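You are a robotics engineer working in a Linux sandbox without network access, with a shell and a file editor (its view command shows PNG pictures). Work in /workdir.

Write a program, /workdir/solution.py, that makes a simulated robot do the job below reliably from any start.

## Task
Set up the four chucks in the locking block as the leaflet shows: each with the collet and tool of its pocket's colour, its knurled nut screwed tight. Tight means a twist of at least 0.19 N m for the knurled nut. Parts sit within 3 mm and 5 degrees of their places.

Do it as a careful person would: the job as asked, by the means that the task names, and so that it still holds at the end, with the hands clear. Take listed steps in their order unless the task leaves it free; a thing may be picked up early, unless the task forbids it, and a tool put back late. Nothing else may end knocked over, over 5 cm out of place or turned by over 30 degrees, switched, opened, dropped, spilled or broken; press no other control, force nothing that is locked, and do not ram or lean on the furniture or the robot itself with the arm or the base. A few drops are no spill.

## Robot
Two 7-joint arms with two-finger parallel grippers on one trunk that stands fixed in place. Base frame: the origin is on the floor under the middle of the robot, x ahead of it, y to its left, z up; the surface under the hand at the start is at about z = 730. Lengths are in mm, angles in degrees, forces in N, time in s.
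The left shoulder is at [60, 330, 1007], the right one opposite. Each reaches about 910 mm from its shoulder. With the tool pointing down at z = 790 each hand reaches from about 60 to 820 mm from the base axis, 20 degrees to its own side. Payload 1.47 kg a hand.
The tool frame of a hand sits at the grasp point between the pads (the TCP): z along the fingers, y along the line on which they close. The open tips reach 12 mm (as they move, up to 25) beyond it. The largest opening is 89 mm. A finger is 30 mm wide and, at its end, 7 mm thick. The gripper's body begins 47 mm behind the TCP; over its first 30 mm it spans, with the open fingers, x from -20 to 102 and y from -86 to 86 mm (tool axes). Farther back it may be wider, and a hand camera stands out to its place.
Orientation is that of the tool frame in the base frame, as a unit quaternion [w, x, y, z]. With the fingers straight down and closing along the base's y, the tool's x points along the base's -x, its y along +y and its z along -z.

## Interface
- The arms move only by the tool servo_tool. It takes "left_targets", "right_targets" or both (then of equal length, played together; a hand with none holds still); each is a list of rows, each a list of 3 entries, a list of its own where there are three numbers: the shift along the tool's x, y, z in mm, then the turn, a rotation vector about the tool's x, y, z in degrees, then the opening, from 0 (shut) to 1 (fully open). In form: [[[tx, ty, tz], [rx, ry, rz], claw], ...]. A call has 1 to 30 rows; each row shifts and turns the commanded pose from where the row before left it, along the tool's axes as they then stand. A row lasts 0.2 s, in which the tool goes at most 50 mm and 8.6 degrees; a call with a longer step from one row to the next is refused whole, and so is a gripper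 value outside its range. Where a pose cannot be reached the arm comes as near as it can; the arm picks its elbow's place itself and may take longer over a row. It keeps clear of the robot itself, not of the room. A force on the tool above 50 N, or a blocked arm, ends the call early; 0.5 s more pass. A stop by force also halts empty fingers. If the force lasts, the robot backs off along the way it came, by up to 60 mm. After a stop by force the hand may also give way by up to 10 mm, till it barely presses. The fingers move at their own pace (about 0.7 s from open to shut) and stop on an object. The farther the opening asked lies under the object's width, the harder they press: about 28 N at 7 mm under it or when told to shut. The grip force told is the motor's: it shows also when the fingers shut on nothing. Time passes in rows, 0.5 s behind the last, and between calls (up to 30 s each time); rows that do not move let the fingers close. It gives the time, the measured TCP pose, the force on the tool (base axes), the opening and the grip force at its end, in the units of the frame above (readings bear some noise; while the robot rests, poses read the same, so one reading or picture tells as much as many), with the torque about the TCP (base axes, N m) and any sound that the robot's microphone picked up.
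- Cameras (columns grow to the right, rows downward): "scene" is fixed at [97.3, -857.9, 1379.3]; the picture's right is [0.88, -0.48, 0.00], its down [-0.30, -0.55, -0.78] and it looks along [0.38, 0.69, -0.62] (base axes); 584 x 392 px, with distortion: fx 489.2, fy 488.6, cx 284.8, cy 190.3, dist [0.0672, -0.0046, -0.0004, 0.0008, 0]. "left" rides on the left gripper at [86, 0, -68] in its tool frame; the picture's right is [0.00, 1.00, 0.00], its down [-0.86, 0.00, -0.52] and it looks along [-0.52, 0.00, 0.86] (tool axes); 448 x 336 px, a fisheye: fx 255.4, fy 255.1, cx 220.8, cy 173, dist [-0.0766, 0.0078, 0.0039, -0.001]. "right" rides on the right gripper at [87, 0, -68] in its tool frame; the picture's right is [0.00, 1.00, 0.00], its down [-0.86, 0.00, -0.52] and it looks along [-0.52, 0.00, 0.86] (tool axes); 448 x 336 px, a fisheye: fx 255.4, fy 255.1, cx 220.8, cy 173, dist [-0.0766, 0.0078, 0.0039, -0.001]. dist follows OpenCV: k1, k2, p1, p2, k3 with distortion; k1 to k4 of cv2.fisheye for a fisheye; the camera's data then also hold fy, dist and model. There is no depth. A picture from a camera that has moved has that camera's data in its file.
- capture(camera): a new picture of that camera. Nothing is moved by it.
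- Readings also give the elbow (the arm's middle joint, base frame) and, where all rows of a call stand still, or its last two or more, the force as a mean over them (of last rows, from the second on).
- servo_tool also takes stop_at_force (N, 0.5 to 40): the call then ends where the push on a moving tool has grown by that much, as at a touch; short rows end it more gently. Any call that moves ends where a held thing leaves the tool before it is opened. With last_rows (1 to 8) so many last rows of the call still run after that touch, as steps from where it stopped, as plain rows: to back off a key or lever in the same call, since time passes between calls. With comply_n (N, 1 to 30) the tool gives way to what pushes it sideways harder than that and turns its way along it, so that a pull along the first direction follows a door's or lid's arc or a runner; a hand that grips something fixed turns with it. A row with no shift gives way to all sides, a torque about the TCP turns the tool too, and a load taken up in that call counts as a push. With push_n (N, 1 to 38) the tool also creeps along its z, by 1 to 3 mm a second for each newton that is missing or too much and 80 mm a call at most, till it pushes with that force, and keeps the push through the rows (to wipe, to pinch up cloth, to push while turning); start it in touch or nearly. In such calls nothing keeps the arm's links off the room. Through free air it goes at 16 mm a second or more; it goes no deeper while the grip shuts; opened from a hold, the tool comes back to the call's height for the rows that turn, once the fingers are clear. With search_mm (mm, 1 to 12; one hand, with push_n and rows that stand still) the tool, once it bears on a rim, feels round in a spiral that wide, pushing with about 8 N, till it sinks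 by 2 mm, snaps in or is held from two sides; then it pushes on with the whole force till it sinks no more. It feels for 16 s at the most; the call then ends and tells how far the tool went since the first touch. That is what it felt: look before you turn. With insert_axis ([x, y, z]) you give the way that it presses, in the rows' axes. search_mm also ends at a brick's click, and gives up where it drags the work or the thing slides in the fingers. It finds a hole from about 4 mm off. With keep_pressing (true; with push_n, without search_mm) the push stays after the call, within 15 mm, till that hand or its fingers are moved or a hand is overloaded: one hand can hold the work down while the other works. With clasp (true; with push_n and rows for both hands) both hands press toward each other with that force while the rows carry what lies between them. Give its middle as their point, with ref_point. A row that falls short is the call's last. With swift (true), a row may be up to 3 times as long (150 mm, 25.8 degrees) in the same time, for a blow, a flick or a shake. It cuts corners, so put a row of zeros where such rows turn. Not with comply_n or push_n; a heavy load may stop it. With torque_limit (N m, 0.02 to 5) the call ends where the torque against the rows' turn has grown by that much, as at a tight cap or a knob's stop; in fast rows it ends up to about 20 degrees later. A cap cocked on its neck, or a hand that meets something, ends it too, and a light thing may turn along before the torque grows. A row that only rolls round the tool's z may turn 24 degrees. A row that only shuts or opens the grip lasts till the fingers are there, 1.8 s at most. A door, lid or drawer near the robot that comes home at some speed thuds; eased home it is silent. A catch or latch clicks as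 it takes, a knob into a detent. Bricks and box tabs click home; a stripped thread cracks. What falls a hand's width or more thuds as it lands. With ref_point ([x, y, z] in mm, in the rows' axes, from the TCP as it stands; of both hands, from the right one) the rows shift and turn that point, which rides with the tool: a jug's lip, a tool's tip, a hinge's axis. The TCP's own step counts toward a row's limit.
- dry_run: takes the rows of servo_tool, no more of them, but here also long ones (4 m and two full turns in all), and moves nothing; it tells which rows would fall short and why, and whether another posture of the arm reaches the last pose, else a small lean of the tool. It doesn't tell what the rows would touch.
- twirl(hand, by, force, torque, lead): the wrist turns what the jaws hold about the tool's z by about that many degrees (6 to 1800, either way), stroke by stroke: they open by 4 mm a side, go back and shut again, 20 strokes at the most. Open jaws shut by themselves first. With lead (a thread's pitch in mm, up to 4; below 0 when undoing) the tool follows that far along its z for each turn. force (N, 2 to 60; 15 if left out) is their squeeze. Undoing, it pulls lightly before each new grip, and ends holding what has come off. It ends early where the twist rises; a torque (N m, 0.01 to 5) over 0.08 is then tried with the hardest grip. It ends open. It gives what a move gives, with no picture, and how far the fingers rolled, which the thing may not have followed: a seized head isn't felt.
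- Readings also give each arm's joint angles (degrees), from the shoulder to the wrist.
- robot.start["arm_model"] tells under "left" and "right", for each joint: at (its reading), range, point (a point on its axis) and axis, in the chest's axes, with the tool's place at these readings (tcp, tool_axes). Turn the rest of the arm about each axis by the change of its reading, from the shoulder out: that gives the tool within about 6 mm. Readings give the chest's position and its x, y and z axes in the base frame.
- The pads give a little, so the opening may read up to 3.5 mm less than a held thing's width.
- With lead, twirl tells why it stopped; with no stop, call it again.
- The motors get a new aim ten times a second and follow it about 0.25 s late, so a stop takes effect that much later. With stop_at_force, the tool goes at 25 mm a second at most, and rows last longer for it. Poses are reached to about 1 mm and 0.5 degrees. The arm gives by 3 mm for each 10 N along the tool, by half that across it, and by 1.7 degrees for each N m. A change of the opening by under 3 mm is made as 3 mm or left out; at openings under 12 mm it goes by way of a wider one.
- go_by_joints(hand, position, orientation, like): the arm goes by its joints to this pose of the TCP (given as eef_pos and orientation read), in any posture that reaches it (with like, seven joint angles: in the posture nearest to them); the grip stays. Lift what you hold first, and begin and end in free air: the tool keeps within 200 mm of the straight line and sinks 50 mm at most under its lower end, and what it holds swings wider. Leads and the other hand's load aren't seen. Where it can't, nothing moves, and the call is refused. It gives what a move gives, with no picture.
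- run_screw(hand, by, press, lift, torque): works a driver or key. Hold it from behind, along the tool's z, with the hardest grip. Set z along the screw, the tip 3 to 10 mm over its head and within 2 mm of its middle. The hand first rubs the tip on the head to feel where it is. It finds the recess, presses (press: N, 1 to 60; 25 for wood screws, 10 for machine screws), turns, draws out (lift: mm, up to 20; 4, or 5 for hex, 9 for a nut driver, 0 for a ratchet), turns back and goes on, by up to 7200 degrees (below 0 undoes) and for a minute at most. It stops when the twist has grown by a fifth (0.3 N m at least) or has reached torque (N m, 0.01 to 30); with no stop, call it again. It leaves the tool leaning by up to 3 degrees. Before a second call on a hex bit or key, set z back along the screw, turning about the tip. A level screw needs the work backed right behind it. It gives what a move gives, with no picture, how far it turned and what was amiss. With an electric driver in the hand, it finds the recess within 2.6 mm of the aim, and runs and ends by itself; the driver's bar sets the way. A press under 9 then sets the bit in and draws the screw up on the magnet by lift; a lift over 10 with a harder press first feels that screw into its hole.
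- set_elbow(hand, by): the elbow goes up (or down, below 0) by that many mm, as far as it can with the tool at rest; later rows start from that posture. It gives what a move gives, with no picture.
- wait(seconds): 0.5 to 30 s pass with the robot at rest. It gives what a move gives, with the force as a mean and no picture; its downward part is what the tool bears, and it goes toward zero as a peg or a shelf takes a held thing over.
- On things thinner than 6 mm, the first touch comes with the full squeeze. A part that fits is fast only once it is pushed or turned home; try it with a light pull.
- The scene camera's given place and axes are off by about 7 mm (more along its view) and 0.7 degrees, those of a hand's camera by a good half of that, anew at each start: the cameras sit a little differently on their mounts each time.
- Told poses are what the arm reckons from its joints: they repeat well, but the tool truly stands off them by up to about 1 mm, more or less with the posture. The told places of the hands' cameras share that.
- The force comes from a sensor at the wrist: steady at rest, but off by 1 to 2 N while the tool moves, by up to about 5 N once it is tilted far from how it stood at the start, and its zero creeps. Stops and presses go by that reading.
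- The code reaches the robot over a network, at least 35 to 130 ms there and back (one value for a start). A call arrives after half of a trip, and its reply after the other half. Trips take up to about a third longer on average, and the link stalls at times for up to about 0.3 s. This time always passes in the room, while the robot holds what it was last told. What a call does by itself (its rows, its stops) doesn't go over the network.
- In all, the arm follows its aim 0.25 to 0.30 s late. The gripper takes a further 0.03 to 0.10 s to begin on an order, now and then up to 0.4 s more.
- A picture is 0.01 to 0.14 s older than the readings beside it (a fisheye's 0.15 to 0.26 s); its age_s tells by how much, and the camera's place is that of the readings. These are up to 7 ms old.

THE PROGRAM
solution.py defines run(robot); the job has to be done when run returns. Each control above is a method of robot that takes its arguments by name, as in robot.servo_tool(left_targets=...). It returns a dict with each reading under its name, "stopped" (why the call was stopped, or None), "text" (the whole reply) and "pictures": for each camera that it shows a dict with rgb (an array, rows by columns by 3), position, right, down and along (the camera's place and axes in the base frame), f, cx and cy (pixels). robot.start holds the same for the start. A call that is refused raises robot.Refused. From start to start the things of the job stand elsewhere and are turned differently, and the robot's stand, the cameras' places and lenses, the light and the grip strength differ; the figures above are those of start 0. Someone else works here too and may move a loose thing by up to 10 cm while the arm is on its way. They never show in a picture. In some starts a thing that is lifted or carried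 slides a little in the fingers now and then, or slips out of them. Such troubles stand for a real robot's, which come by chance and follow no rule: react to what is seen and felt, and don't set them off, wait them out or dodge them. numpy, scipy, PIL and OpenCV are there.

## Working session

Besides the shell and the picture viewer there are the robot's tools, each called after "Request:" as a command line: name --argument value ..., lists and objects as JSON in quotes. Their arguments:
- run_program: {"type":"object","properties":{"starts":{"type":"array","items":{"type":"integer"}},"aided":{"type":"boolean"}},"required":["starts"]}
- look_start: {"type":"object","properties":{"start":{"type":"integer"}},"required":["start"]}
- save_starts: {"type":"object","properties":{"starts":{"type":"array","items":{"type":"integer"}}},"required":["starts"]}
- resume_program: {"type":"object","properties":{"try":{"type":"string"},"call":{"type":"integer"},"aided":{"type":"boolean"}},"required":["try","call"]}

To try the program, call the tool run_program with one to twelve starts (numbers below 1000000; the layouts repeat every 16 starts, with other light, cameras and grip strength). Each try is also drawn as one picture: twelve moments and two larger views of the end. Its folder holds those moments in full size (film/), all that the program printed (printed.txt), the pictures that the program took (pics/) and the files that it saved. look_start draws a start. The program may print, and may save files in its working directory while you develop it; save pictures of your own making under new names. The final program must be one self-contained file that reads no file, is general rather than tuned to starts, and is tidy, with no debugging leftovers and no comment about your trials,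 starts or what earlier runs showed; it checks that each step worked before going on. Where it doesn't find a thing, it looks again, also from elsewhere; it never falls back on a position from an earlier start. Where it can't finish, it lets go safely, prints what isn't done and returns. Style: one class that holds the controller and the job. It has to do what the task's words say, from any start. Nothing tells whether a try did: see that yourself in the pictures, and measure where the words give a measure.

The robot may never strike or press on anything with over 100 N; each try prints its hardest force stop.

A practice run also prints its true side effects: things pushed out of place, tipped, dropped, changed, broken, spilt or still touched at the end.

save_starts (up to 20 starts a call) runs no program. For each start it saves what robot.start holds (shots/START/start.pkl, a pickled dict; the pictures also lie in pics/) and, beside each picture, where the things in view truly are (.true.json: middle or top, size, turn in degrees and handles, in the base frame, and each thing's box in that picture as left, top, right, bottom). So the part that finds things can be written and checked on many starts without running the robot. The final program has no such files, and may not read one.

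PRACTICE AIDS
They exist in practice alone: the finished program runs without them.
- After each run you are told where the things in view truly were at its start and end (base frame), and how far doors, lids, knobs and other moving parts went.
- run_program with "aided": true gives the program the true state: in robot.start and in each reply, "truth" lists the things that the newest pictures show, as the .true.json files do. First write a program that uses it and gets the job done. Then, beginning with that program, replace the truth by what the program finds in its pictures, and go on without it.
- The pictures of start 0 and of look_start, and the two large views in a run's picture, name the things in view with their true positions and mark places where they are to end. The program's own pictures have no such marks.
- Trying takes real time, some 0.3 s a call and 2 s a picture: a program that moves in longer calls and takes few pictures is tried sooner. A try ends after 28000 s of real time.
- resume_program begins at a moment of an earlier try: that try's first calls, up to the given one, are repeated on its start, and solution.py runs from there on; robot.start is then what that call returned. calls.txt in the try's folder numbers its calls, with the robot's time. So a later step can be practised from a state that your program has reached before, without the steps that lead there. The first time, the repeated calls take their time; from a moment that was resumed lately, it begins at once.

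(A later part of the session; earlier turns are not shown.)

```bash
cd /workdir/src; sed -n 420,570p s6_job.py; cat s5_move.py
```

```text
    def inspect(self, part):
        """A part as it is seen from close by: the same with its pose put right, one found there anew, or None."""
        point = patch_of(part)
        views = self.close_views(point, 2, target=part)
        if is_standing(part) and self.confirm(part, views):
            return part
        for count in (4, 6):
            views = self.close_views(point, count, views, part)
            self.review(views, point)
            near = [other for other in self.parts if other.model == part.model and other.sure and not other.seated
                    and np.linalg.norm(patch_of(other) - point) < 25]
            if near or part.model in self.missing():
                break
        return near[0] if near else None

    def advance(self, part):
        """Make one move that brings a part nearer to its seat."""
        part = self.inspect(part)
        if part is None:
            return
        for seat in self.final_seats(part):
            if part_gap(part, moved(part, seat.pose)) < 2.2:
                return self.stack_up(part, seat)
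        tried = sum(np.linalg.norm(failed.grasp[:3, 3] - patch_of(part)) < 50 for failed in self.failures)
        move = self.plan_for(part)
        if move is None or (tried % 4 == 3 and self.plan_nudge(part)):
            return self.nudge(part)
        self.log('plan', move.part, move)
        self.failures.append(move)
        self.take(move)
        seat = self.put(self.final_seats(move.part) if move.seat.final else [move.seat])
        self.withdraw(move.hand)
        if not seat.final or self.sits_right(move.part, move.hand):
            self.failures.pop()
            if seat.final:
                self.stack_up(move.part, seat)

    def stand_aside(self):
        self.put(self.standing_seats(self.load.part))

    def carry_aside(self):
        """Bring the held part, however it lies in the fingers, over a free spot of the board."""
        hand = self.load.hand
        for spot in self.free_spots(self.load.part):
            goal = pose(spot + 120 * UP - (self.tool(hand) @ self.load.hold)[:3, 3]) @ self.tool(hand)
            if self.overhead(hand, raised(goal, -100), -np.inf):
                return self.travel(hand, goal)

    def put_aside(self):
        """Free the hand of its load: stand it in a spare place, or else lower it till it touches and let it go."""
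        for way in (self.stand_aside, self.carry_aside):
            if self.load and self.holds_load():
                self.succeeds(way)
        if self.load and self.holds_load():
            self.lower(self.load.hand, raised(self.tool(self.load.hand), -300), 5.0, 5.0)
            self.let_go()

    def recover(self):
        """After a move that failed: get the hands free and clear, and look for what has left them."""
        lost = self.load
        self.put_aside()
        self.load, point = None, lost and self.tool(lost.hand)[:3, 3]
        for hand in SIDES:
            self.withdraw(hand)
        if lost:
            self.parts = self.others(lost.part)
        if self.jolted and self.leaflet is not None:
            for hand in SIDES:
                self.calibrate(hand, self.site_views(hand), 0.01)
            self.jolted = False
        if lost:
            self.search(point)

    def succeeds(self, step, *arguments):
        """Take a step; if it fails, say why and give False."""
        try:
            step(*arguments)
        except (RuntimeError, ValueError, LookupError, cv2.error, self.robot.Refused) as trouble:
            print('Trouble:', trouble)
            return False
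        return True

    def attempt(self, step, *arguments):
        """Take a step, and recover from what goes wrong in it; tells whether nothing did."""
        if self.succeeds(step, *arguments):
            return True
        if not self.succeeds(self.recover):
            self.succeeds(self.recover)
        return False

    def urgency(self, part, troubles):
        """A key to sort by: first what gave no trouble, lies close to the block, stands upright, is near the hand.

        Tools go in from the far end of the block, so that none is carried over another.
        """
        patch = patch_of(part)
        return (sum(np.linalg.norm(patch - spot) < 25 for spot in troubles),
                is_standing(part) or abs(patch[0]) > 90 or abs(patch[1]) > 200, not is_standing(part),
                part.model[0] == 'tool' and part.model[1], self.nearer_hand(patch) in self.parked)

    def fit_all(self, kind):
        """Seat the four parts of one kind."""
        troubles, sought = [], []
        for _ in range(36):
            if self.missing() and sought.count(self.missing()) < 2:
                sought.append(self.missing())
                self.attempt(self.search)
            ready = [part for part in self.parts
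                     if part.model[0] == kind and not part.seated and self.final_seats(part)]
            if not ready:
                return
            part = min(ready, key=lambda part: self.urgency(part, troubles))
            spot = patch_of(part)
            if not self.attempt(self.advance, part):
                troubles.append(spot)

    def tighten_all(self):
        for _, pocket in product(range(3), range(len(POCKETS))):
            if len(self.stacks[pocket]) == len(KINDS) and not self.tight[pocket]:
                self.attempt(self.tighten, pocket)

    def report(self):
        """Print what isn't done."""
        for colour, stack, tight in zip(COLOURS, self.stacks, self.tight):
            if len(stack) < len(KINDS):
                print('Not done: the %s pocket lacks its %s.' % (colour, ', '.join(list(KINDS)[len(stack):])))
            elif not tight:
                print('Not done: the nut in the %s pocket is not known to be tight.' % colour)
        if all(self.tight):
            print('All four chucks are set up and their nuts are tight.')

    def run(self):
        """Do the whole job, and end with both hands clear of it."""
        if self.attempt(self.survey):
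            for kind in KINDS:
                self.checkpoint(kind)
                self.fit_all(kind)
            self.checkpoint('tighten')
            self.tighten_all()
        for hand in SIDES:
            if hand not in self.parked:
                self.attempt(self.park, hand)
        self.report()


def run(robot):
    ChuckSetter(robot).run()

    # ------------------------------------------------------------------------------------------ motions

    def call(self, control, **arguments):
        """Use one of the robot's controls and keep its readings."""
        reply = getattr(self.robot, control)(**arguments)
        self.state.update(reply)
        return reply

    def servo(self, hand, rows, **options):
        """Play rows of shifts and turns; tells why they ended early, if they did."""
        rows = [[list(map(float, shift)), list(map(float, turn)), self.opening[hand] / FULL_OPENING]
                for shift, turn in rows]
        for first in range(0, len(rows), 30):
            stopped = self.call('servo_tool', **{hand + '_targets': rows[first:first + 30]}, **options)['stopped']
            if stopped:
                return stopped
        return None

    def follow(self, hand, frames, **options):
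        """Move the tool through poses that lie a row's step apart at the most."""
        steps = zip([self.tool(hand), *frames], frames)
        return self.servo(hand, [(carried(inverse(a), b[:3, 3]), turn_between(a, b)) for a, b in steps], **options)

    def glide(self, hand, goal, step=30.0, **options):
        """Move the tool along a straight line."""
        start = self.tool(hand)
        shift, turn = carried(inverse(start), goal[:3, 3]), turn_between(start, goal)
        count = int(max(np.linalg.norm(shift) / step, np.linalg.norm(turn) / 6)) + 1
        return self.follow(hand, [start @ pose(shift * k / count, turn * k / count) for k in range(1, count + 1)],
                           **options)

    def line_up(self, hand, goal, within=0.5):
        """Move the tool to a pose nearby, till its origin or the lower end of its load is really there."""
        point = self.load.hold[:3, 3] if self.load else np.zeros(3)
        for _ in range(5):
            tool = self.tool(hand)
            miss = carried(goal, point) - carried(tool, point)
            if np.hypot(*miss[:2]) < within and abs(miss[2]) < 1 and np.linalg.norm(turn_between(tool, goal)) < 0.8:
                return
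            self.require_free(self.glide(hand, goal, 15.0))
        self.require_at(hand, goal, 3.0)

    def require_at(self, hand, goal, within):
        tool = self.tool(hand)
        if np.linalg.norm((tool - goal)[:3, 3]) > within or np.linalg.norm(turn_between(tool, goal)) > 4:
            raise RuntimeError('the %s arm falls short of its goal' % hand)

    def require_free(self, stopped):
        if stopped:
            self.jolted |= 'force' in stopped
            raise RuntimeError('a move ended early: ' + stopped)

    def lower(self, hand, goal, force=5.0, step=3.0):
        """Move gently to a pose; True if something was touched on the way."""
        return self.glide(hand, goal, step, stop_at_force=force) is not None

    def set_fingers(self, hand, opening):
        opening = min(opening, FULL_OPENING)
        if opening != self.opening[hand]:
            self.opening[hand] = opening
            self.servo(hand, [(np.zeros(3), np.zeros(3))])

    def postures(self, hand, goals, joints=None):
        """For many tool poses: the arm's posture, and whether it gets there."""
        return arm_postures(self.arms[hand], SIDES[hand], inverse(self.chest) @ self.site[hand] @ goals, joints)

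    def arm_room(self, hand, ground, joints):
        """For many postures: the tool's pose, and how far the forearm stays over all that is on the table."""
        points, _, tools = arm_chain(self.arms[hand], joints)
        chest = inverse(self.site[hand]) @ self.chest
        forearm = carried(chest, np.linspace(points[:, 3], points[:, 4], 6, axis=1))
        return chest @ tools, (forearm[..., 2] - ground.far[map_cells(forearm)]).min(1) - 60

    def ground(self, wary=False):
        """What the arms must keep over; if wary, any part that is missing is taken to stand anywhere."""
        allowance = max(map(length_of, self.missing()), default=0) if wary else 0
        return terrain(self.leaflet, self.others(self.load and self.load.part), allowance)

    def way_room(self, hand, ground, first, last):
        """How far the hand, its load and the forearm stay clear at each step of a move by the joints."""
        tools, room = self.arm_room(hand, ground, np.linspace(first, last, 41))
        points = [body_points(), finger_points(round(self.width(hand)))[::5]]
        if self.load:
            points.append(carried(self.load.hold, skin_of(self.load.part.model, 8.0)))
        return np.minimum(room, room_over(ground.wide, tools, np.vstack(points)))

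    def overhead(self, hand, frame, height, joints=None):
        """A pose that the arm reaches over a given one, at a height or more, and its posture."""
        shoulder = carried(inverse(self.site[hand]) @ self.chest, self.arms[hand]['point'][0])
        lift, inward = max(height - frame[2, 3], 0), unit((shoulder - frame[:3, 3]) * (1, 1, 0))
        goals = np.array([pose(lift * (UP + share * inward)) @ frame for share in (0, 0.15, 0.3, 0.5)])
        joints, reached = self.postures(hand, goals, joints if joints is None else np.tile(joints, (4, 1)))
        return (goals[reached.argmax()], joints[reached.argmax()]) if reached.any() else None

    def travel(self, hand, goal):
        """Take a hand to a pose, rising as far as is needed to clear all on the way."""
        for other in SIDES:
            if other != hand and other not in self.parked:
                self.park(other)
        self.parked.discard(hand)
        self.cross(hand, goal)

    def cross(self, hand, goal):
        """Move a hand up to the lowest height at which its way is clear, over to a pose, and down to it."""
        ground, start, now = self.ground(wary=True), self.tool(hand), self.joints(hand)
        final = self.overhead(hand, goal, -np.inf, self.postures(hand, goal[None])[0][0])
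        margin = np.minimum(np.linspace(3, 163, 41), np.linspace(163, 3, 41)).clip(max=20)
        for height in np.arange(min(start[2, 3], goal[2, 3]), 460, 20) if final else ():
            first = self.overhead(hand, start, height, now) if height > start[2, 3] else (start, now)
            last = self.overhead(hand, goal, height, final[1])
            if first and last and (self.way_room(hand, ground, first[1], last[1]) > margin).all():
                if first[0] is not start:
                    self.require_free(self.glide(hand, first[0]))
                self.sweep(hand, ground, *last)
                if height > goal[2, 3]:
                    self.require_free(self.glide(hand, goal))
                return
        self.log('noway', None, hand, start, goal, now, final)
        raise RuntimeError('there is no clear way for the %s hand' % hand)

    def sweep(self, hand, ground, goal, joints):
        """Bring an arm to a pose and posture by its joints, in legs so short that the robot makes no detour."""
        way = np.linspace(self.joints(hand), joints, 41)
        tools = self.arm_room(hand, ground, way)[0]
        places = tools[:, :3, 3]
        bulge = np.linalg.norm(places - np.linspace(places[0], places[-1], 41), axis=1).max()
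        if bulge > 110 or places[:, 2].min() < places[[0, -1], 2].min() - 30:
            self.sweep(hand, ground, tools[20], way[20])
            self.sweep(hand, ground, goal, joints)
            return
        try:
            self.swing(hand, goal, joints)
        except self.robot.Refused:
            self.log('refused', None, hand, way[0], joints)
            self.require_free(self.follow(hand, [*tools[1:-1], goal]))
        self.log('swept', None, hand, (self.tool(hand) - goal)[:3, 3], self.joints(hand) - joints, joints)
        self.require_at(hand, goal, 8.0)

    def swing(self, hand, goal, joints):
        goal = self.site[hand] @ goal
        x, y, z, w = Rotation.from_matrix(goal[:3, :3]).as_quat().tolist()
        self.require_free(self.call('go_by_joints', hand=hand, position=goal[:3, 3].tolist(),
                                    orientation=[w, x, y, z], like=joints.tolist())['stopped'])

    def park(self, hand):
        side = SIDES[hand]
        rest = self.chest @ pose((260, 600 * side, 20), 235 * side * UP) @ turned('y', 180)
        self.cross(hand, inverse(self.site[hand]) @ rest)
        self.parked.add(hand)

    # ------------------------------------------------------------------------------------------ looking

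    def snap(self, hand):
        """A new view from where a hand is, once it has come to rest."""
        self.call('wait', seconds=0.5)
        return make_view(hand, self.call('capture', camera=hand)['pictures'][hand], self.width(hand))

    def viewpoints(self, hand, point, choices):
        """Tool poses that have a point in the picture's middle, for choices of distance, turn and outward lean."""
        shoulder = carried(inverse(self.site[hand]) @ self.chest, self.arms[hand]['point'][0])
        bearing = np.degrees(np.arctan2(*(point - shoulder)[1::-1]))
        frames = []
        for distance, turn, lean in choices:
            frame = turned('z', bearing) @ turned('y', -lean) @ turned('z', 180 + SIDES[hand] * turn) @ turned('y', 180)
            frames.append(pose(point - carried(frame @ self.camera_seat[hand], distance * UP)) @ frame)
        return np.array(frames)

    def view_of(self, hand, point, distance, turn, lean):
        """A list with the view of a point taken that way, or an empty one if the arm can't get there."""
        goal = self.viewpoints(hand, np.array(point, float), [(distance, turn, lean)])
        if not self.postures(hand, goal)[1][0]:
            return []
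        self.travel(hand, goal[0])
        return [self.snap(hand)]

    def nearer_hand(self, point):
        return 'left' if carried(self.site['left'], point)[1] > 0 else 'right'

    def close_views(self, point, count, views=(), target=None):
        """Add near and open views of a point to those given, each from another side, till there are so many."""
        views, hand = list(views), self.nearer_hand(point)
        choices = grid((190, 240, 300), np.arange(-150, 151, 30), (0, 20, 40, 55))
        goals, ground = self.viewpoints(hand, point, choices), self.ground(wary=True)
        joints, reached = self.postures(hand, goals)
        room = np.minimum(room_over(ground.far, goals, np.vstack([body_points(), finger_points(89)])[::9]),
                          self.arm_room(hand, ground, joints)[1])
        eyes = (goals @ self.camera_seat[hand])[:, :3, 3]
        sight = np.linspace(point, eyes, 60, axis=1)[:, 3:]
        hidden = (sight[..., 2] < terrain(self.leaflet, self.others(target)).wide[map_cells(sight)]).sum(1)
        plain = choices[:, 0] / 12 + strain(joints) / 3 + 6 * hidden.clip(max=4)
        plain += np.maximum(angle_between(eyes - point, UP) - 32, 0) / 2 + np.where(reached & (room > 15), 0, np.inf)
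        while len(views) < count:
            cost = plain + np.abs(joints - self.joints(hand)).max(1) / 40
            for view in views:
                cost += np.maximum(45 - angle_between(eyes - point, view.eye[:3, 3] - point), 0) / 2
            if not np.isfinite(cost).any():
                raise RuntimeError('the %s hand has no place to look from' % hand)
            self.travel(hand, goals[cost.argmin()])
            self.set_fingers(hand, FULL_OPENING)
            views.append(self.read(self.snap(hand)))
        return views

    def table_views(self, hand, turn=0):
        """Views straight down on a hand's half of the table."""
        side, views = SIDES[hand], []
        self.set_fingers(hand, FULL_OPENING)
        for x, y in ((-120, 330), (70, 390), (70, 130), (-120, 110)):
            views += self.view_of(hand, (x, side * y, TABLE_TOP), 330, turn, 30 if turn == 0 else 15)
        return views

    def site_views(self, hand):
        """Views of a hand's half of the table and, from all sides, of the block."""
        views = self.table_views(hand)
        for turn, lean in ((0, 5), (80, 15), (150, 10), (-80, 15), (-150, 10)):
            views += self.view_of(hand, (0, 75 * SIDES[hand], BLOCK_TOP), 230, turn, lean)
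        return views

    def feel_height(self, hand):
        """Touch the block's top with the fingertips, and put the site at that height."""
        spot = np.array([0, 75.0 * SIDES[hand], BLOCK_TOP])
        goals = np.array([pose(spot, turn * UP) @ turned('y', 180) @ pose(-finger_tip(0) * UP) for turn in (0, 180)])
        joints, reached = self.postures(hand, goals)
        goal = goals[np.argmin(strain(joints) + 1000 * ~reached)]
        self.travel(hand, raised(goal, 120))
        self.set_fingers(hand, 0.0)
        if not self.lower(hand, raised(goal, 10), step=5.0) and self.lower(hand, raised(goal, -10), 3.0, 0.6):
            self.call('wait', seconds=0.5)
            self.site[hand] = self.site[hand] @ pose(UP * (self.tool(hand) - goal)[2, 3])
        self.glide(hand, raised(goal, 120))
        self.set_fingers(hand, FULL_OPENING)

    def survey(self):
        """Find the block, set the cameras right by it, and find the leaflet and the parts."""
        views = [self.start_view(hand) for hand in SIDES]
        for hand, x in product(SIDES, (-50, 100)):
            if self.find_block(views):
                break
            views += self.view_of(hand, (x, 120 * SIDES[hand], TABLE_TOP), 400, 0, 30)
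        else:
            if not self.find_block(views):
                raise RuntimeError('the locking block is not to be seen')
        for hand in SIDES:
            self.site[hand] = self.site['left']
            views += self.site_views(hand)
            own = [view for view in views if view.hand == hand]
            self.calibrate_afresh(hand, own)
            self.feel_height(hand)
            self.calibrate(hand, own, 0.01)
        self.find_leaflet([self.read(view) for view in views])
        self.detect([self.read(view) for view in views])
```

```bash
cd /workdir/src; cat s4_class.py dev_tail.py; cat ../dev/odd.py ../dev/rv.py ../dev/mo.py ../dev/ed.py
```

```text
class ChuckSetter:
    """Finds the parts with the hand cameras and puts them together in the leaflet's order."""

    def __init__(self, robot):
        self.robot = robot
        self.state = dict(robot.start)
        self.arms = robot.start['arm_model']
        self.chest = pose(self.state['chest position'])
        self.chest[:3, :3] = np.transpose(self.state['chest axes'])
        self.opening = {hand: min(self.state[hand + '_width'], FULL_OPENING) for hand in SIDES}
        # Each arm reckons its own place a little differently, so each has its own idea of where the site is.
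        self.site = {hand: pose((500, 0, 742)) for hand in SIDES}
        self.camera_error = {hand: np.zeros(6) for hand in SIDES}
        self.camera_seat = {hand: inverse(self.told_pose(hand)) @ self.start_view(hand).mount for hand in SIDES}
        self.woods = {hand: [] for hand in SIDES}
        self.leaflet = None
        self.parts = []
        self.stacks = [[] for _ in POCKETS]
        self.tight = [False for _ in POCKETS]
        self.load = None
        self.parked = set()
        self.failures = []
        self.nudges = []
        self.jolted = False

    def told_pose(self, hand):
        w, x, y, z = self.state[hand + '_orientation']
        return pose(self.state[hand + '_eef_pos'], Rotation.from_quat([x, y, z, w]).as_rotvec(degrees=True))

    def tool(self, hand):
        return inverse(self.site[hand]) @ self.told_pose(hand)

    def width(self, hand):
        return self.state[hand + '_width']

    def joints(self, hand):
        return np.array(self.state[hand + '_joint angles'])

    def start_view(self, hand):
        return make_view(hand, self.robot.start['pictures'][hand], self.robot.start[hand + '_width'])

    # ------------------------------------------------------------------------------------------ the site

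    def aim(self, view):
        """Place a view's camera in the site by what is known so far."""
        error, mount = self.camera_error[view.hand], inverse(self.site[view.hand]) @ view.mount
        view.eye, view.tool = mount @ pose(error[:3], error[3:]), mount @ inverse(self.camera_seat[view.hand])
        view.clear = clear_pixels(view, view.tool, 2 if error.any() else 12)
        return view

    def read(self, view):
        """Work out what a view would show without any parts, and what its pixels look like."""
        view.bare_depth, view.bare_look = fixture_backdrop(self.aim(view), self.leaflet)
        board, woods = view.rgb[(view.bare_look == WOOD) & (view.clear > 0)], self.woods[view.hand]
        if len(board) > 3000:
            woods.append(np.median(board, 0))
        wood = np.median(woods, 0) if woods else np.array([150.0, 132.0, 102.0])
        if len(board) > 3000:
            wood = wood * np.clip(woods[-1].sum() / wood.sum(), 0.88, 1.2)
        view.like, view.sprites = likeness(view, wood), {}
        stage(view, [])
        return view

    def find_block(self, views):
        """Put the site where the row of colour labels and pockets is; False if the views don't show it."""
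        xs, ys = np.arange(-300, 500, 3), np.arange(-600, 600, 3)
        plane = grid(xs, ys, [BLOCK_TOP])
        maps = np.zeros((BLACK + 1, len(xs), len(ys)), np.float32)
        for view in map(self.aim, views):
            like = likeness(view, np.percentile(view.rgb[..., 1], 80) * np.array([1.12, 1, 0.8]))
            label = np.where(view.clear, like.argmax(0), UNKNOWN).astype(np.uint8)
            for material, layer in enumerate(maps):
                shown = sample(np.float32(label == material), project(view, plane)).reshape(layer.shape)
                np.maximum(layer, cv2.GaussianBlur(shown, (0, 0), 1.2), out=layer)
        marks = [(c, -34, y + dy) for c, (_, y) in enumerate(POCKETS) for dy in (-12, 0, 12)]
        marks += [(BLACK, x, y) for x, y in POCKETS]
        fits = []
        for yaw in range(-20, 21, 2):
            score = sum(np.roll(maps[material], -np.rint(carried(turned('z', yaw), (x, y, 0))[:2] / 3).astype(int),
                                (0, 1)) for material, x, y in marks) / len(marks)
            row, column = np.unravel_index(score.argmax(), score.shape)
            fits.append((score.max(), xs[row], ys[column], yaw))
        score, x, y, yaw = max(fits)
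        if score > 0.45:
            self.site = {hand: site @ pose((x, y, 0), yaw * UP) for hand, site in self.site.items()}
        return score > 0.45

    def calibrate(self, hand, views, height_slack):
        """Fit an arm's site and its camera's mount to the fixtures' edges; tells which share of them then fits."""
        contour, first = fixture_contour(), self.site[hand]
        slack = np.array([10, 10, height_slack, 2, 3, 3, 6, 0.5, 0.5, 0.5])

        def apply(values):
            self.site[hand], self.camera_error[hand] = first @ pose(values[:3], values[3] * UP), values[4:]
            for view in views:
                view.eye = inverse(self.site[hand]) @ view.mount @ pose(values[4:7], values[7:])

        def misses(values):
            apply(values * slack)
            return np.concatenate([edge_misses(view, *found) for view, found in zip(views, edges)] + [values])

        values = np.concatenate([np.zeros(4), self.camera_error[hand]]) / slack
        for reach in (9, 6, 4, 3, 2):
            edges = [matched_edges(view, contour, reach) for view in map(self.aim, views)]
            values = least_squares(misses, values, loss='cauchy', f_scale=reach / 5, max_nfev=8).x
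            apply(values * slack)
        shown = sum(np.count_nonzero(sample(view.clear, project(view, contour[:, :3]))) for view in views)
        return np.exp(-misses(values) ** 2).sum() / max(shown, 1)

    def calibrate_afresh(self, hand, views):
        """Calibrate an arm from the block's rough place, or from places round it till the edges fit."""
        rough = self.site[hand]
        for shift in sorted(grid((0, -10, 10), (0, -10, 10), (0, -10, 10)), key=np.linalg.norm):
            self.site[hand], self.camera_error[hand] = rough @ pose(shift), np.zeros(6)
            if self.calibrate(hand, views, 10.0) > 0.55:
                return
        raise RuntimeError('the pictures of the %s hand do not fit the board' % hand)

    def find_leaflet(self, views):
        """Find the leaning leaflet, which stands in the hands' way behind the board."""
        yaws = np.arange(-20, 21, 2.5)
        places = grid(np.arange(130, 300, 6), np.arange(-240, 241, 12), [TABLE_TOP])
        face = grid([0], np.linspace(-0.49, 0.49, 15) * LEAFLET.width, (8, 25, 60, 120))
        frames = np.array([turned('z', yaw) @ turned('y', LEAFLET.lean) for yaw in yaws])
        points = np.float32(carried(frames, face) + places[:, None, None])
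        score = 0
        for view in views:
            paper = np.maximum(view.like[WHITE], view.like[FLANK]) > view.like[TABLE]
            vote = np.where(paper, 1, -3 * (view.like[TABLE] > 50)) * (view.bare_look == TABLE) * view.clear
            score += sample(np.float32(vote), project(view, points)).sum(2)
        place, yaw = np.unravel_index(score.argmax(), score.shape)
        self.leaflet = pose(places[place]) @ frames[yaw]

    # ------------------------------------------------------------------------------------------ the parts

    def missing(self):
        """The kinds of part of which fewer are known than the job needs."""
        known = [part.model for part in self.parts]
        return [model for model in OUTLINES if known.count(model) < (4 if model[1] is None else 1)]

    def others(self, part):
        return [other for other in self.parts if other is not part]

    def detect(self, views, rivals=()):
        """Add the missing parts that the views show: the plainest first, those whose edges don't fit last."""
        count, rivals, unsure = None, list(rivals), []
        while self.missing() and count != len(self.parts):
            count = len(self.parts)
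            for view in views:
                stage(view, self.parts)
            material = {model: BLACK if model[1] is None else model[1] for model in self.missing()}
            found = seeds(sorted(set(material.values())), views)
            rivals += [fit_at(model, seed, best_views(views, seed, 5))
                       for model in material for seed in found[material[model]] if self.could_be_at(seed)]
            while rivals := self.ranked(rivals, views):
                guess = rivals.pop(0)
                near = best_views(views, patch_of(guess), 6)
                part, share = settle(guess, near, self.final_seats(guess), 30 if guess.model[1] is None else 8)
                score, sight = support(part, near)
                self.log('found', part, share, score, sight)
                part.sure = share > SURE_SHARE
                if part.sure:
                    self.adopt(part, views)
                elif score > 0.5 * sight:
                    unsure.append((share, part))
        for _, part in sorted(unsure, key=lambda pair: -pair[0]):
            self.adopt(part, views)

    def could_be_at(self, point):
        """Whether a point lies before or beside the leaflet, whose pictures show parts too."""
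        behind, across, _ = carried(inverse(self.leaflet), point)
        return behind < -8 or abs(across) > LEAFLET.width / 2 + 30

    def ranked(self, rivals, views):
        """Those of some guesses at missing parts that the views' colours speak for, the strongest first."""
        rivals = [part for part in rivals if part.model in self.missing()]
        supports = [support(part, best_views(views, patch_of(part), 8)) for part in rivals]
        order = np.argsort([-score for score, _ in supports])
        return [rivals[k] for k in order if supports[k][0] > 0.25 * supports[k][1]]

    def adopt(self, part, views):
        if part.model in self.missing() and self.could_be_at(patch_of(part)):
            if not any(coincide(part, other) for other in self.parts):
                self.parts.append(with_slots(part, best_views(views, patch_of(part), 6)))
                for view in views:
                    stage(view, self.parts)

    def review(self, views, point=None):
        """Drop the loose parts that new views speak against or that lie round a point, and find them anew."""
        doubtful = []
        for part in [part for part in self.parts if not part.seated]:
            near = best_views(views, patch_of(part), 4)
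            for view in near:
                stage(view, self.others(part))
            score, sight = support(part, near)
            if point is not None and np.linalg.norm(patch_of(part) - point) < 70:
                doubtful.append(part)
            elif len(near) > 1 and sight > 60 and score < 0.12 * sight:
                if polish(part, near, (1, 1, 1, 1, 1, 1), reaches=(3, 2))[1] < PRESENT_SHARE:
                    doubtful.append(part)
        self.parts = [part for part in self.parts if not any(part is other for other in doubtful)]
        self.detect(views, doubtful)

    def confirm(self, part, views):
        """Bring a standing part's pose up to date with new views; False if they don't show it so."""
        for view in views:
            stage(view, self.others(part))
        fit, share = settle(part, views, self.final_seats(part))
        score, sight = support(fit, views)
        self.log('seen', fit, share, score, sight)
        if score <= 0.15 * sight or share < 0.45 or not is_standing(fit):
            return False
        vars(part).update(vars(with_slots(fit, views)), sure=True)
        return True


# ======================= development only =======================
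import pickle as _pk, time as _tm, os as _os, traceback as _tb
np.set_printoptions(suppress=True, linewidth=220, precision=1)
_LOG = open('log.txt', 'w')
import builtins as _b
def print(*a, file=None, flush=None):
    _b.print(*a, file=_LOG, flush=True)
    if file is None: _b.print(*a)
_TN = {'twist drill': 0, 'reamer': 1, 'edge finder': 2, 'spot drill': 3}
def _model(n):
    if n == 'collet chuck': return ('chuck', None)
    if n == 'knurled nut': return ('nut', None)
    if n in _TN: return ('tool', _TN[n])
    if n.endswith(' collet'): return ('collet', COLOURS.index(n.split()[0]))
def centre_of(part): return carried(part.pose, UP * length_of(part.model) / 2)
class Dev(ChuckSetter):
    n = 0; last = None
    def call(self, control, **a):
        r = ChuckSetter.call(self, control, **a)
        self.n += 1
        for h in SIDES:
            if a.get('hand') == h or h + '_targets' in a: self.last = h
        if r.get('stopped') and 'as much as was asked' not in r['stopped']: print('   #%d STOP %s: %s' % (self.n, control, r['stopped'][:150]))
        for k in r:
            if 'sound' in k or 'heard' in k: print('   #%d %s %s' % (self.n, k, r[k]))
        return r
    slipped = (); rnd = None
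    def sweep(self, hand, ground, goal, joints):
        f = '/workdir/dev/slip.txt'
        if self.load and _os.path.exists(f) and not getattr(self.load, 'drawn', False):
            self.load.drawn = True; P = eval(open(f).read()); kind = self.load.part.model[0]
            if self.rnd is None: self.rnd = np.random.default_rng(int(self.site['left'][1, 3] * 1000) % 9973 + P.get('seed', 0))
            if self.slipped.count(kind) < P.get('most', 2) and self.rnd.random() < P.get(kind, 0):
                self.slipped += (kind,); q = self.joints(hand); q = q + (joints - q) * self.rnd.uniform(0.15, 1) ** 2
                ChuckSetter.sweep(self, hand, ground, self.arm_room(hand, ground, q[None])[0][0], q)
                print('SLIP', kind, centre_of(moved(self.load.part, self.tool(hand) @ self.load.hold)), file=_LOG)
                self.opening[hand] = self.width(hand) + 14
                self.servo(hand, [(self.rnd.normal(size=3) * (12, 12, 0), self.rnd.normal(size=3) * 2)] * 2); self.set_fingers(hand, 0.0)
                raise RuntimeError('simulated slip')
        ChuckSetter.sweep(self, hand, ground, goal, joints)
    def snap(self, hand):
        v = ChuckSetter.snap(self, hand); self.lastpic = (self.n, hand); return v
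    def true(self, p):
        T = self.state.get('truth')
        if T is None: return None
        T = T['things'] if isinstance(T, dict) else T
        c = carried(self.site[self.last or 'left'], centre_of(p))
        C = [t for t in T if _model(t['name']) == p.model]
        return min(C, key=lambda t: np.linalg.norm(c - t['centre'])) if C else None
    def err(self, p):
        t = self.true(p); S = self.site[self.last or 'left']; tilt = angle_between(p.pose[:3, 2], UP)
        if t is None: return 'at %s tilt %.0f' % (centre_of(p), tilt)
        W = S @ p.pose; s = 'err %s tilt %.1f/%s' % (carried(S, centre_of(p)) - t['centre'], tilt, t['tilt'])
        if p.model[0] == 'chuck': s += ' spin %.1f' % ((np.degrees(np.arctan2(W[1, 0], W[0, 0])) - t['yaw']) % 180 - 90)
        return s
    def log(self, tag, part, *a):
        h = self.last; s = ''; f = lambda v: ' '.join('%.2f' % x if x < 2 else '%.0f' % x for x in v)
        if part is None:
            print('#%d t%.0f %s' % (self.n, self.state['time_s'], tag), *[x.round(1 if tag != 'noway' else 3).tolist() if isinstance(x, np.ndarray) else x for x in a], file=_LOG); return
        if tag in ('track', 'hold', 'check'):
            d = inverse(self.tool(h))[:3, :3] @ (patch_of(a[0]) - patch_of(part))
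            s = 'mv %s rot %s %s %s' % (d, turn_between(self.tool(h), a[0].pose @ inverse(part.pose) @ self.tool(h)), self.err(a[0]), f(a[1:]))
        elif tag == 'plan':
            m = a[0]; s = 'at %s tilt %.0f %s cost %.0f slant %d open %d -> %s %s' % (centre_of(part), angle_between(part.pose[:3, 2], UP), m.hand, m.cost, m.grip.slant, m.opening, m.seat.pose[:3, 3], m.seat.final)
        elif tag == 'shut': s = 'w %.1f g %.0f' % (self.width(h), self.state[h + '_grip_force'])
        elif tag in ('seen', 'found'): s = '%s %s %s' % (centre_of(part).round(), self.err(part), f(a))
        else: s = ' '.join('%.1f' % x if isinstance(x, float) else str(x) for x in a)
        print('#%d t%.0f %s %s: %s' % (self.n, self.state['time_s'], tag, name_of(part), s), file=self.logfile(), flush=True)
        if tag in ('track', 'hold', 'check', 'seen', 'found'):
            fit = a[0] if tag in ('track', 'hold', 'check') else part
            self.rec.append(dict(tag=tag, pic=self.lastpic, model=part.model, before=part.pose.copy(), after=fit.pose.copy(), true=self.true(fit), width=self.width(h), values=a[fit is not part:],
                                 others=[Record(**vars(p)) for p in self.others(part)], slots=part.slots_known, pivot=self.load and self.load.grip.pivot))
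    def succeeds(self, step, *a):
        def f():
            try: step(*a)
            except (ValueError, LookupError, cv2.error): print('BUG', _tb.format_exc()[-900:]); raise
        return ChuckSetter.succeeds(self, f)
    def logfile(self): return _LOG
    def checkpoint(self, tag):
        d = {k: v for k, v in vars(self).items() if k not in ('robot', 'state', 'rec', 'survey')}; d['state'] = {k: v for k, v in self.state.items() if k != 'pictures'}
        _pk.dump(d, open('ck_%s.pkl' % tag, 'wb')); print('== checkpoint', tag, 'call', self.n, 'cpu %.0f' % _tm.process_time(), file=_LOG)
    def survey(self):
        ChuckSetter.survey(self)
        print('site', {h: s[:3, 3] for h, s in self.site.items()}, self.camera_error, 'leaflet', self.leaflet[:2, 3], 'missing', self.missing(), file=_LOG)
    def advance(self, part):
        self.checkpoint('%04d' % self.n)
        ChuckSetter.advance(self, part)
    def tighten(self, pocket):
        self.checkpoint('%04d' % self.n)
        ChuckSetter.tighten(self, pocket)
def run(robot):
    R = '/workdir/dev/resume.txt'; t0 = _tm.time()
    if _os.path.exists(R) and robot.start['time_s'] > 0:
        J = Dev.__new__(Dev); vars(J).update(_pk.load(open(open(R).read().strip(), 'rb'))); J.robot = robot; J.state.update(robot.start); J.survey = lambda: None
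    else: J = Dev(robot)
    J.rec = []
    try: J.run()
    except Exception: print(_tb.format_exc()[-1200:])
    J.checkpoint('end'); _pk.dump(J.rec, open('rec.pkl', 'wb')); print('real %.0f s' % (_tm.time() - t0))
# odd.py run... : the unusual lines of the logs
import sys,re,numpy as np
def vec(s,k):
    m=re.search(k+r' \[([^\]]*)\]',s); return np.array(m.group(1).split(),float) if m else np.zeros(3)
for d in sys.argv[1:]:
    print('=====',d); last=None; plan=None
    for l in open(f'/workdir/runs/{d}/log.txt'):
        l=re.sub(r'\[ +','[',re.sub(' +',' ',l.rstrip())); w=l.split()
        if not w or l.startswith('==') or l.startswith('site') or 'STOP twirl' in l: continue
        tag=w[2] if l.startswith('#') else ''
        odd=True
        def tl():
            m=re.search(r'tilt ([\d.]+)/(\d+)',l); return abs(float(m.group(1))-float(m.group(2))) if m else 0
        if tag=='plan': plan=l; odd=float(re.search(r'cost (\d+)',l).group(1))>22 or 'False' in l
        elif tag in('shut',): odd=False
        elif tag=='cross': odd='True' in l
        elif tag=='swept': V=[np.array(x.split(','),float) for x in re.findall(r'\[([^\]]*)\]',l)]; odd=np.abs(V[0]).max()>2.5 or np.abs(V[1][[1,3,4,5,6]]).max()>30
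        elif tag=='shift': odd=np.abs(vec(l,':')).max()>1
        elif tag=='down': odd='(0, 0, 0)' not in l or float(w[-1])>2 or float(w[-1])<-2
        elif tag=='twirl': odd='rose' in l and float(w[-2])>200 or 'None' in l and float(w[-2])<900
        elif tag in('found','seen','track'): odd=np.abs(vec(l,'err')).max()>(2.5 if tag=='found' else 2.3) or tl()>4 or float(w[-3])<0.36 or np.abs(vec(l,'mv')).max()>1.5
        elif tag=='check': odd=np.abs(vec(l,'mv')).max()>1.5 or float(w[-3])<0.36
        elif tag=='hold': odd=np.abs(vec(l,'err')).max()>2.3 or tl()>2.5 or float(w[-1])<0.35
        if odd and l!=last: print(l[:175]); last=l
# views of a run: rv.Run(dir).view(call)
from ds import *
import os
class Run:
    def __init__(s,d,ck='end'):
        s.d=d=d if d.startswith('/') else '/workdir/runs/'+d
        s.J=ChuckSetter.__new__(ChuckSetter); vars(s.J).update(pickle.load(open(f'{d}/ck_{ck}.pkl','rb')))
        s.rec=pickle.load(open(f'{d}/rec.pkl','rb')) if os.path.exists(f'{d}/rec.pkl') else []
        caps=[int(l.split()[0]) for l in open(f'{d}/calls.txt') if l.strip().endswith('capture')]
        pics=[f for f in sorted(glob.glob(f'{d}/pics/*.png'),key=lambda f:int(os.path.basename(f).split('_')[0])) if not os.path.basename(f).startswith('000_')]
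        s.pic=dict(zip(caps[::-1],pics[::-1]))
        if int(os.path.basename(d)[:3])<=23:
            ref=[int(l.split()[0][1:]) for l in open(d+'/log.txt') if ' refused ' in l]
            for r in s.rec: r['pic']=(r['pic'][0]-sum(x<r['pic'][0] for x in ref),r['pic'][1])
    def view(s,call,width=88.8):
        f=s.pic[call]; hand='left' if 'left' in os.path.basename(f) else 'right'
        v=s.J.read(make_view(hand,load_pic(f),width)); v.file=f; return v
def draw(v,parts,c,half=40,size=420,fix=True,im=None):
    im,T=crop(v,v.rgb if im is None else im,c,half,size); im=np.ascontiguousarray(im)
    stage(v,parts)
    for k,p in enumerate(parts):
        for u in T(project(v,contour_of(p,v)[:,:3])): cv2.circle(im,tuple((u*4).round().astype(int)),4,(0,255,255) if k else (255,0,255),-1,cv2.LINE_AA,2)
    if fix:
        for u in T(project(v,fixture_contour()[:,:3])): cv2.circle(im,tuple((u*4).round().astype(int)),4,(255,128,0),-1,cv2.LINE_AA,2)
    return im
def show(ims,cols=4):
    while len(ims)%cols: ims=ims+[0*ims[0]]
    cv2.imwrite('/workdir/dev/t.png',np.vstack([np.hstack(ims[i:i+cols]) for i in range(0,len(ims),cols)])[...,::-1])
def part_of(r,key='after'): return Record(model=r['model'],pose=r[key] if r[key] is not None else r['before'],slots_known=r['slots'],seated=False)
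# mo.py run first last [step] : montage of the pictures taken between two calls
import sys,glob,os,cv2,numpy as np
d='/workdir/runs/'+sys.argv[1]; a,b=int(sys.argv[2]),int(sys.argv[3]); st=int(sys.argv[4]) if len(sys.argv)>4 else 1
L=[l.split() for l in open(d+'/calls.txt')]; caps=[(int(l[0]),float(l[1])) for l in L if l[-1]=='capture']
pics=[f for f in sorted(glob.glob(d+'/pics/*.png'),key=lambda f:int(os.path.basename(f).split('_')[0])) if not os.path.basename(f).startswith('000_')]
ims=[]
for (c,t),f in list(zip(caps[::-1],pics[::-1]))[::-1]:
    if a<=c<=b:
        im=cv2.resize(cv2.imread(f),(320,240),interpolation=cv2.INTER_AREA); cv2.putText(im,'#%d %.0fs %s'%(c,t,os.path.basename(f)[4:5]),(3,14),0,.5,(0,255,255),1); ims.append(im)
ims=ims[::st]; print(len(ims))
while len(ims)%6: ims.append(0*ims[0])
cv2.imwrite('/workdir/dev/t.png',np.vstack([np.hstack(ims[i:i+6]) for i in range(0,len(ims),6)]))
import os
os.chdir('/workdir/src')
def sub(f,a,b):
    s=open(f).read(); assert s.count(a)==1,(f,a[:60],s.count(a)); open(f,'w').write(s.replace(a,b))
def between(f,a,b,new):
    s=open(f).read(); assert s.count(a)==1,(f,a[:60],s.count(a)); i=s.index(a); j=s.index(b,i+1) if b else len(s); open(f,'w').write(s[:i]+new+s[j:])
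```

```bash
cd /workdir/dev; export OMP_NUM_THREADS=1; grep -n "SLIP\|Trouble\|nudge\|plan red collet\|found red collet\|Not done" ../runs/028_start103/log.txt | cut -c1-200 | head -60; python mo.py 028_start103 490 560
```

```text
31:#89 t135 found red collet: [-212.  340.   -2.] err [-1.3  0.3  0.1] tilt 83.9/82 0.55 571 671
70:SLIP chuck [ 68.6 375.1 171.9]
71:Trouble: simulated slip
121:SLIP chuck [ -4.1 310.7 213.1]
123:Trouble: simulated slip
207:#441 t654 found red collet: [-212.  340.   -1.] err [ 0.7 -0.9  0.2] tilt 82.9/82 0.70 686 778
208:#441 t654 plan red collet: at [-211.6  340.3   -0.6] tilt 83 left cost 37 slant -75 open 44 -> [  0.  112.5  76. ] True
215:SLIP collet [-148.5  308.4  132.2]
217:Trouble: simulated slip
222:#469 t698 found red collet: [-145.  331.   18.] err [ 0.8 -0.9  0.7] tilt 92.4/92 0.74 474 773
228:#481 t714 found red collet: [-145.  331.   18.] err [ 0.7 -0.8  0.7] tilt 93.1/92 0.66 476 794
229:#481 t714 plan red collet: at [-144.6  331.4   18. ] tilt 93 left cost 36 slant 75 open 44 -> [  0.  112.5  76. ] True
236:SLIP collet [-52.6 318.8 113.7]
237:Trouble: simulated slip
347:SLIP tool [ 36.8 -65.  169.5]
348:Trouble: simulated slip
428:SLIP tool [ 24.3 -47.7 188.9]
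429:Trouble: simulated slip
639:SLIP nut [-38.4 -77.1 198.8]
641:Trouble: simulated slip
736:Not done: the red pocket lacks its collet, tool, nut.
20
```

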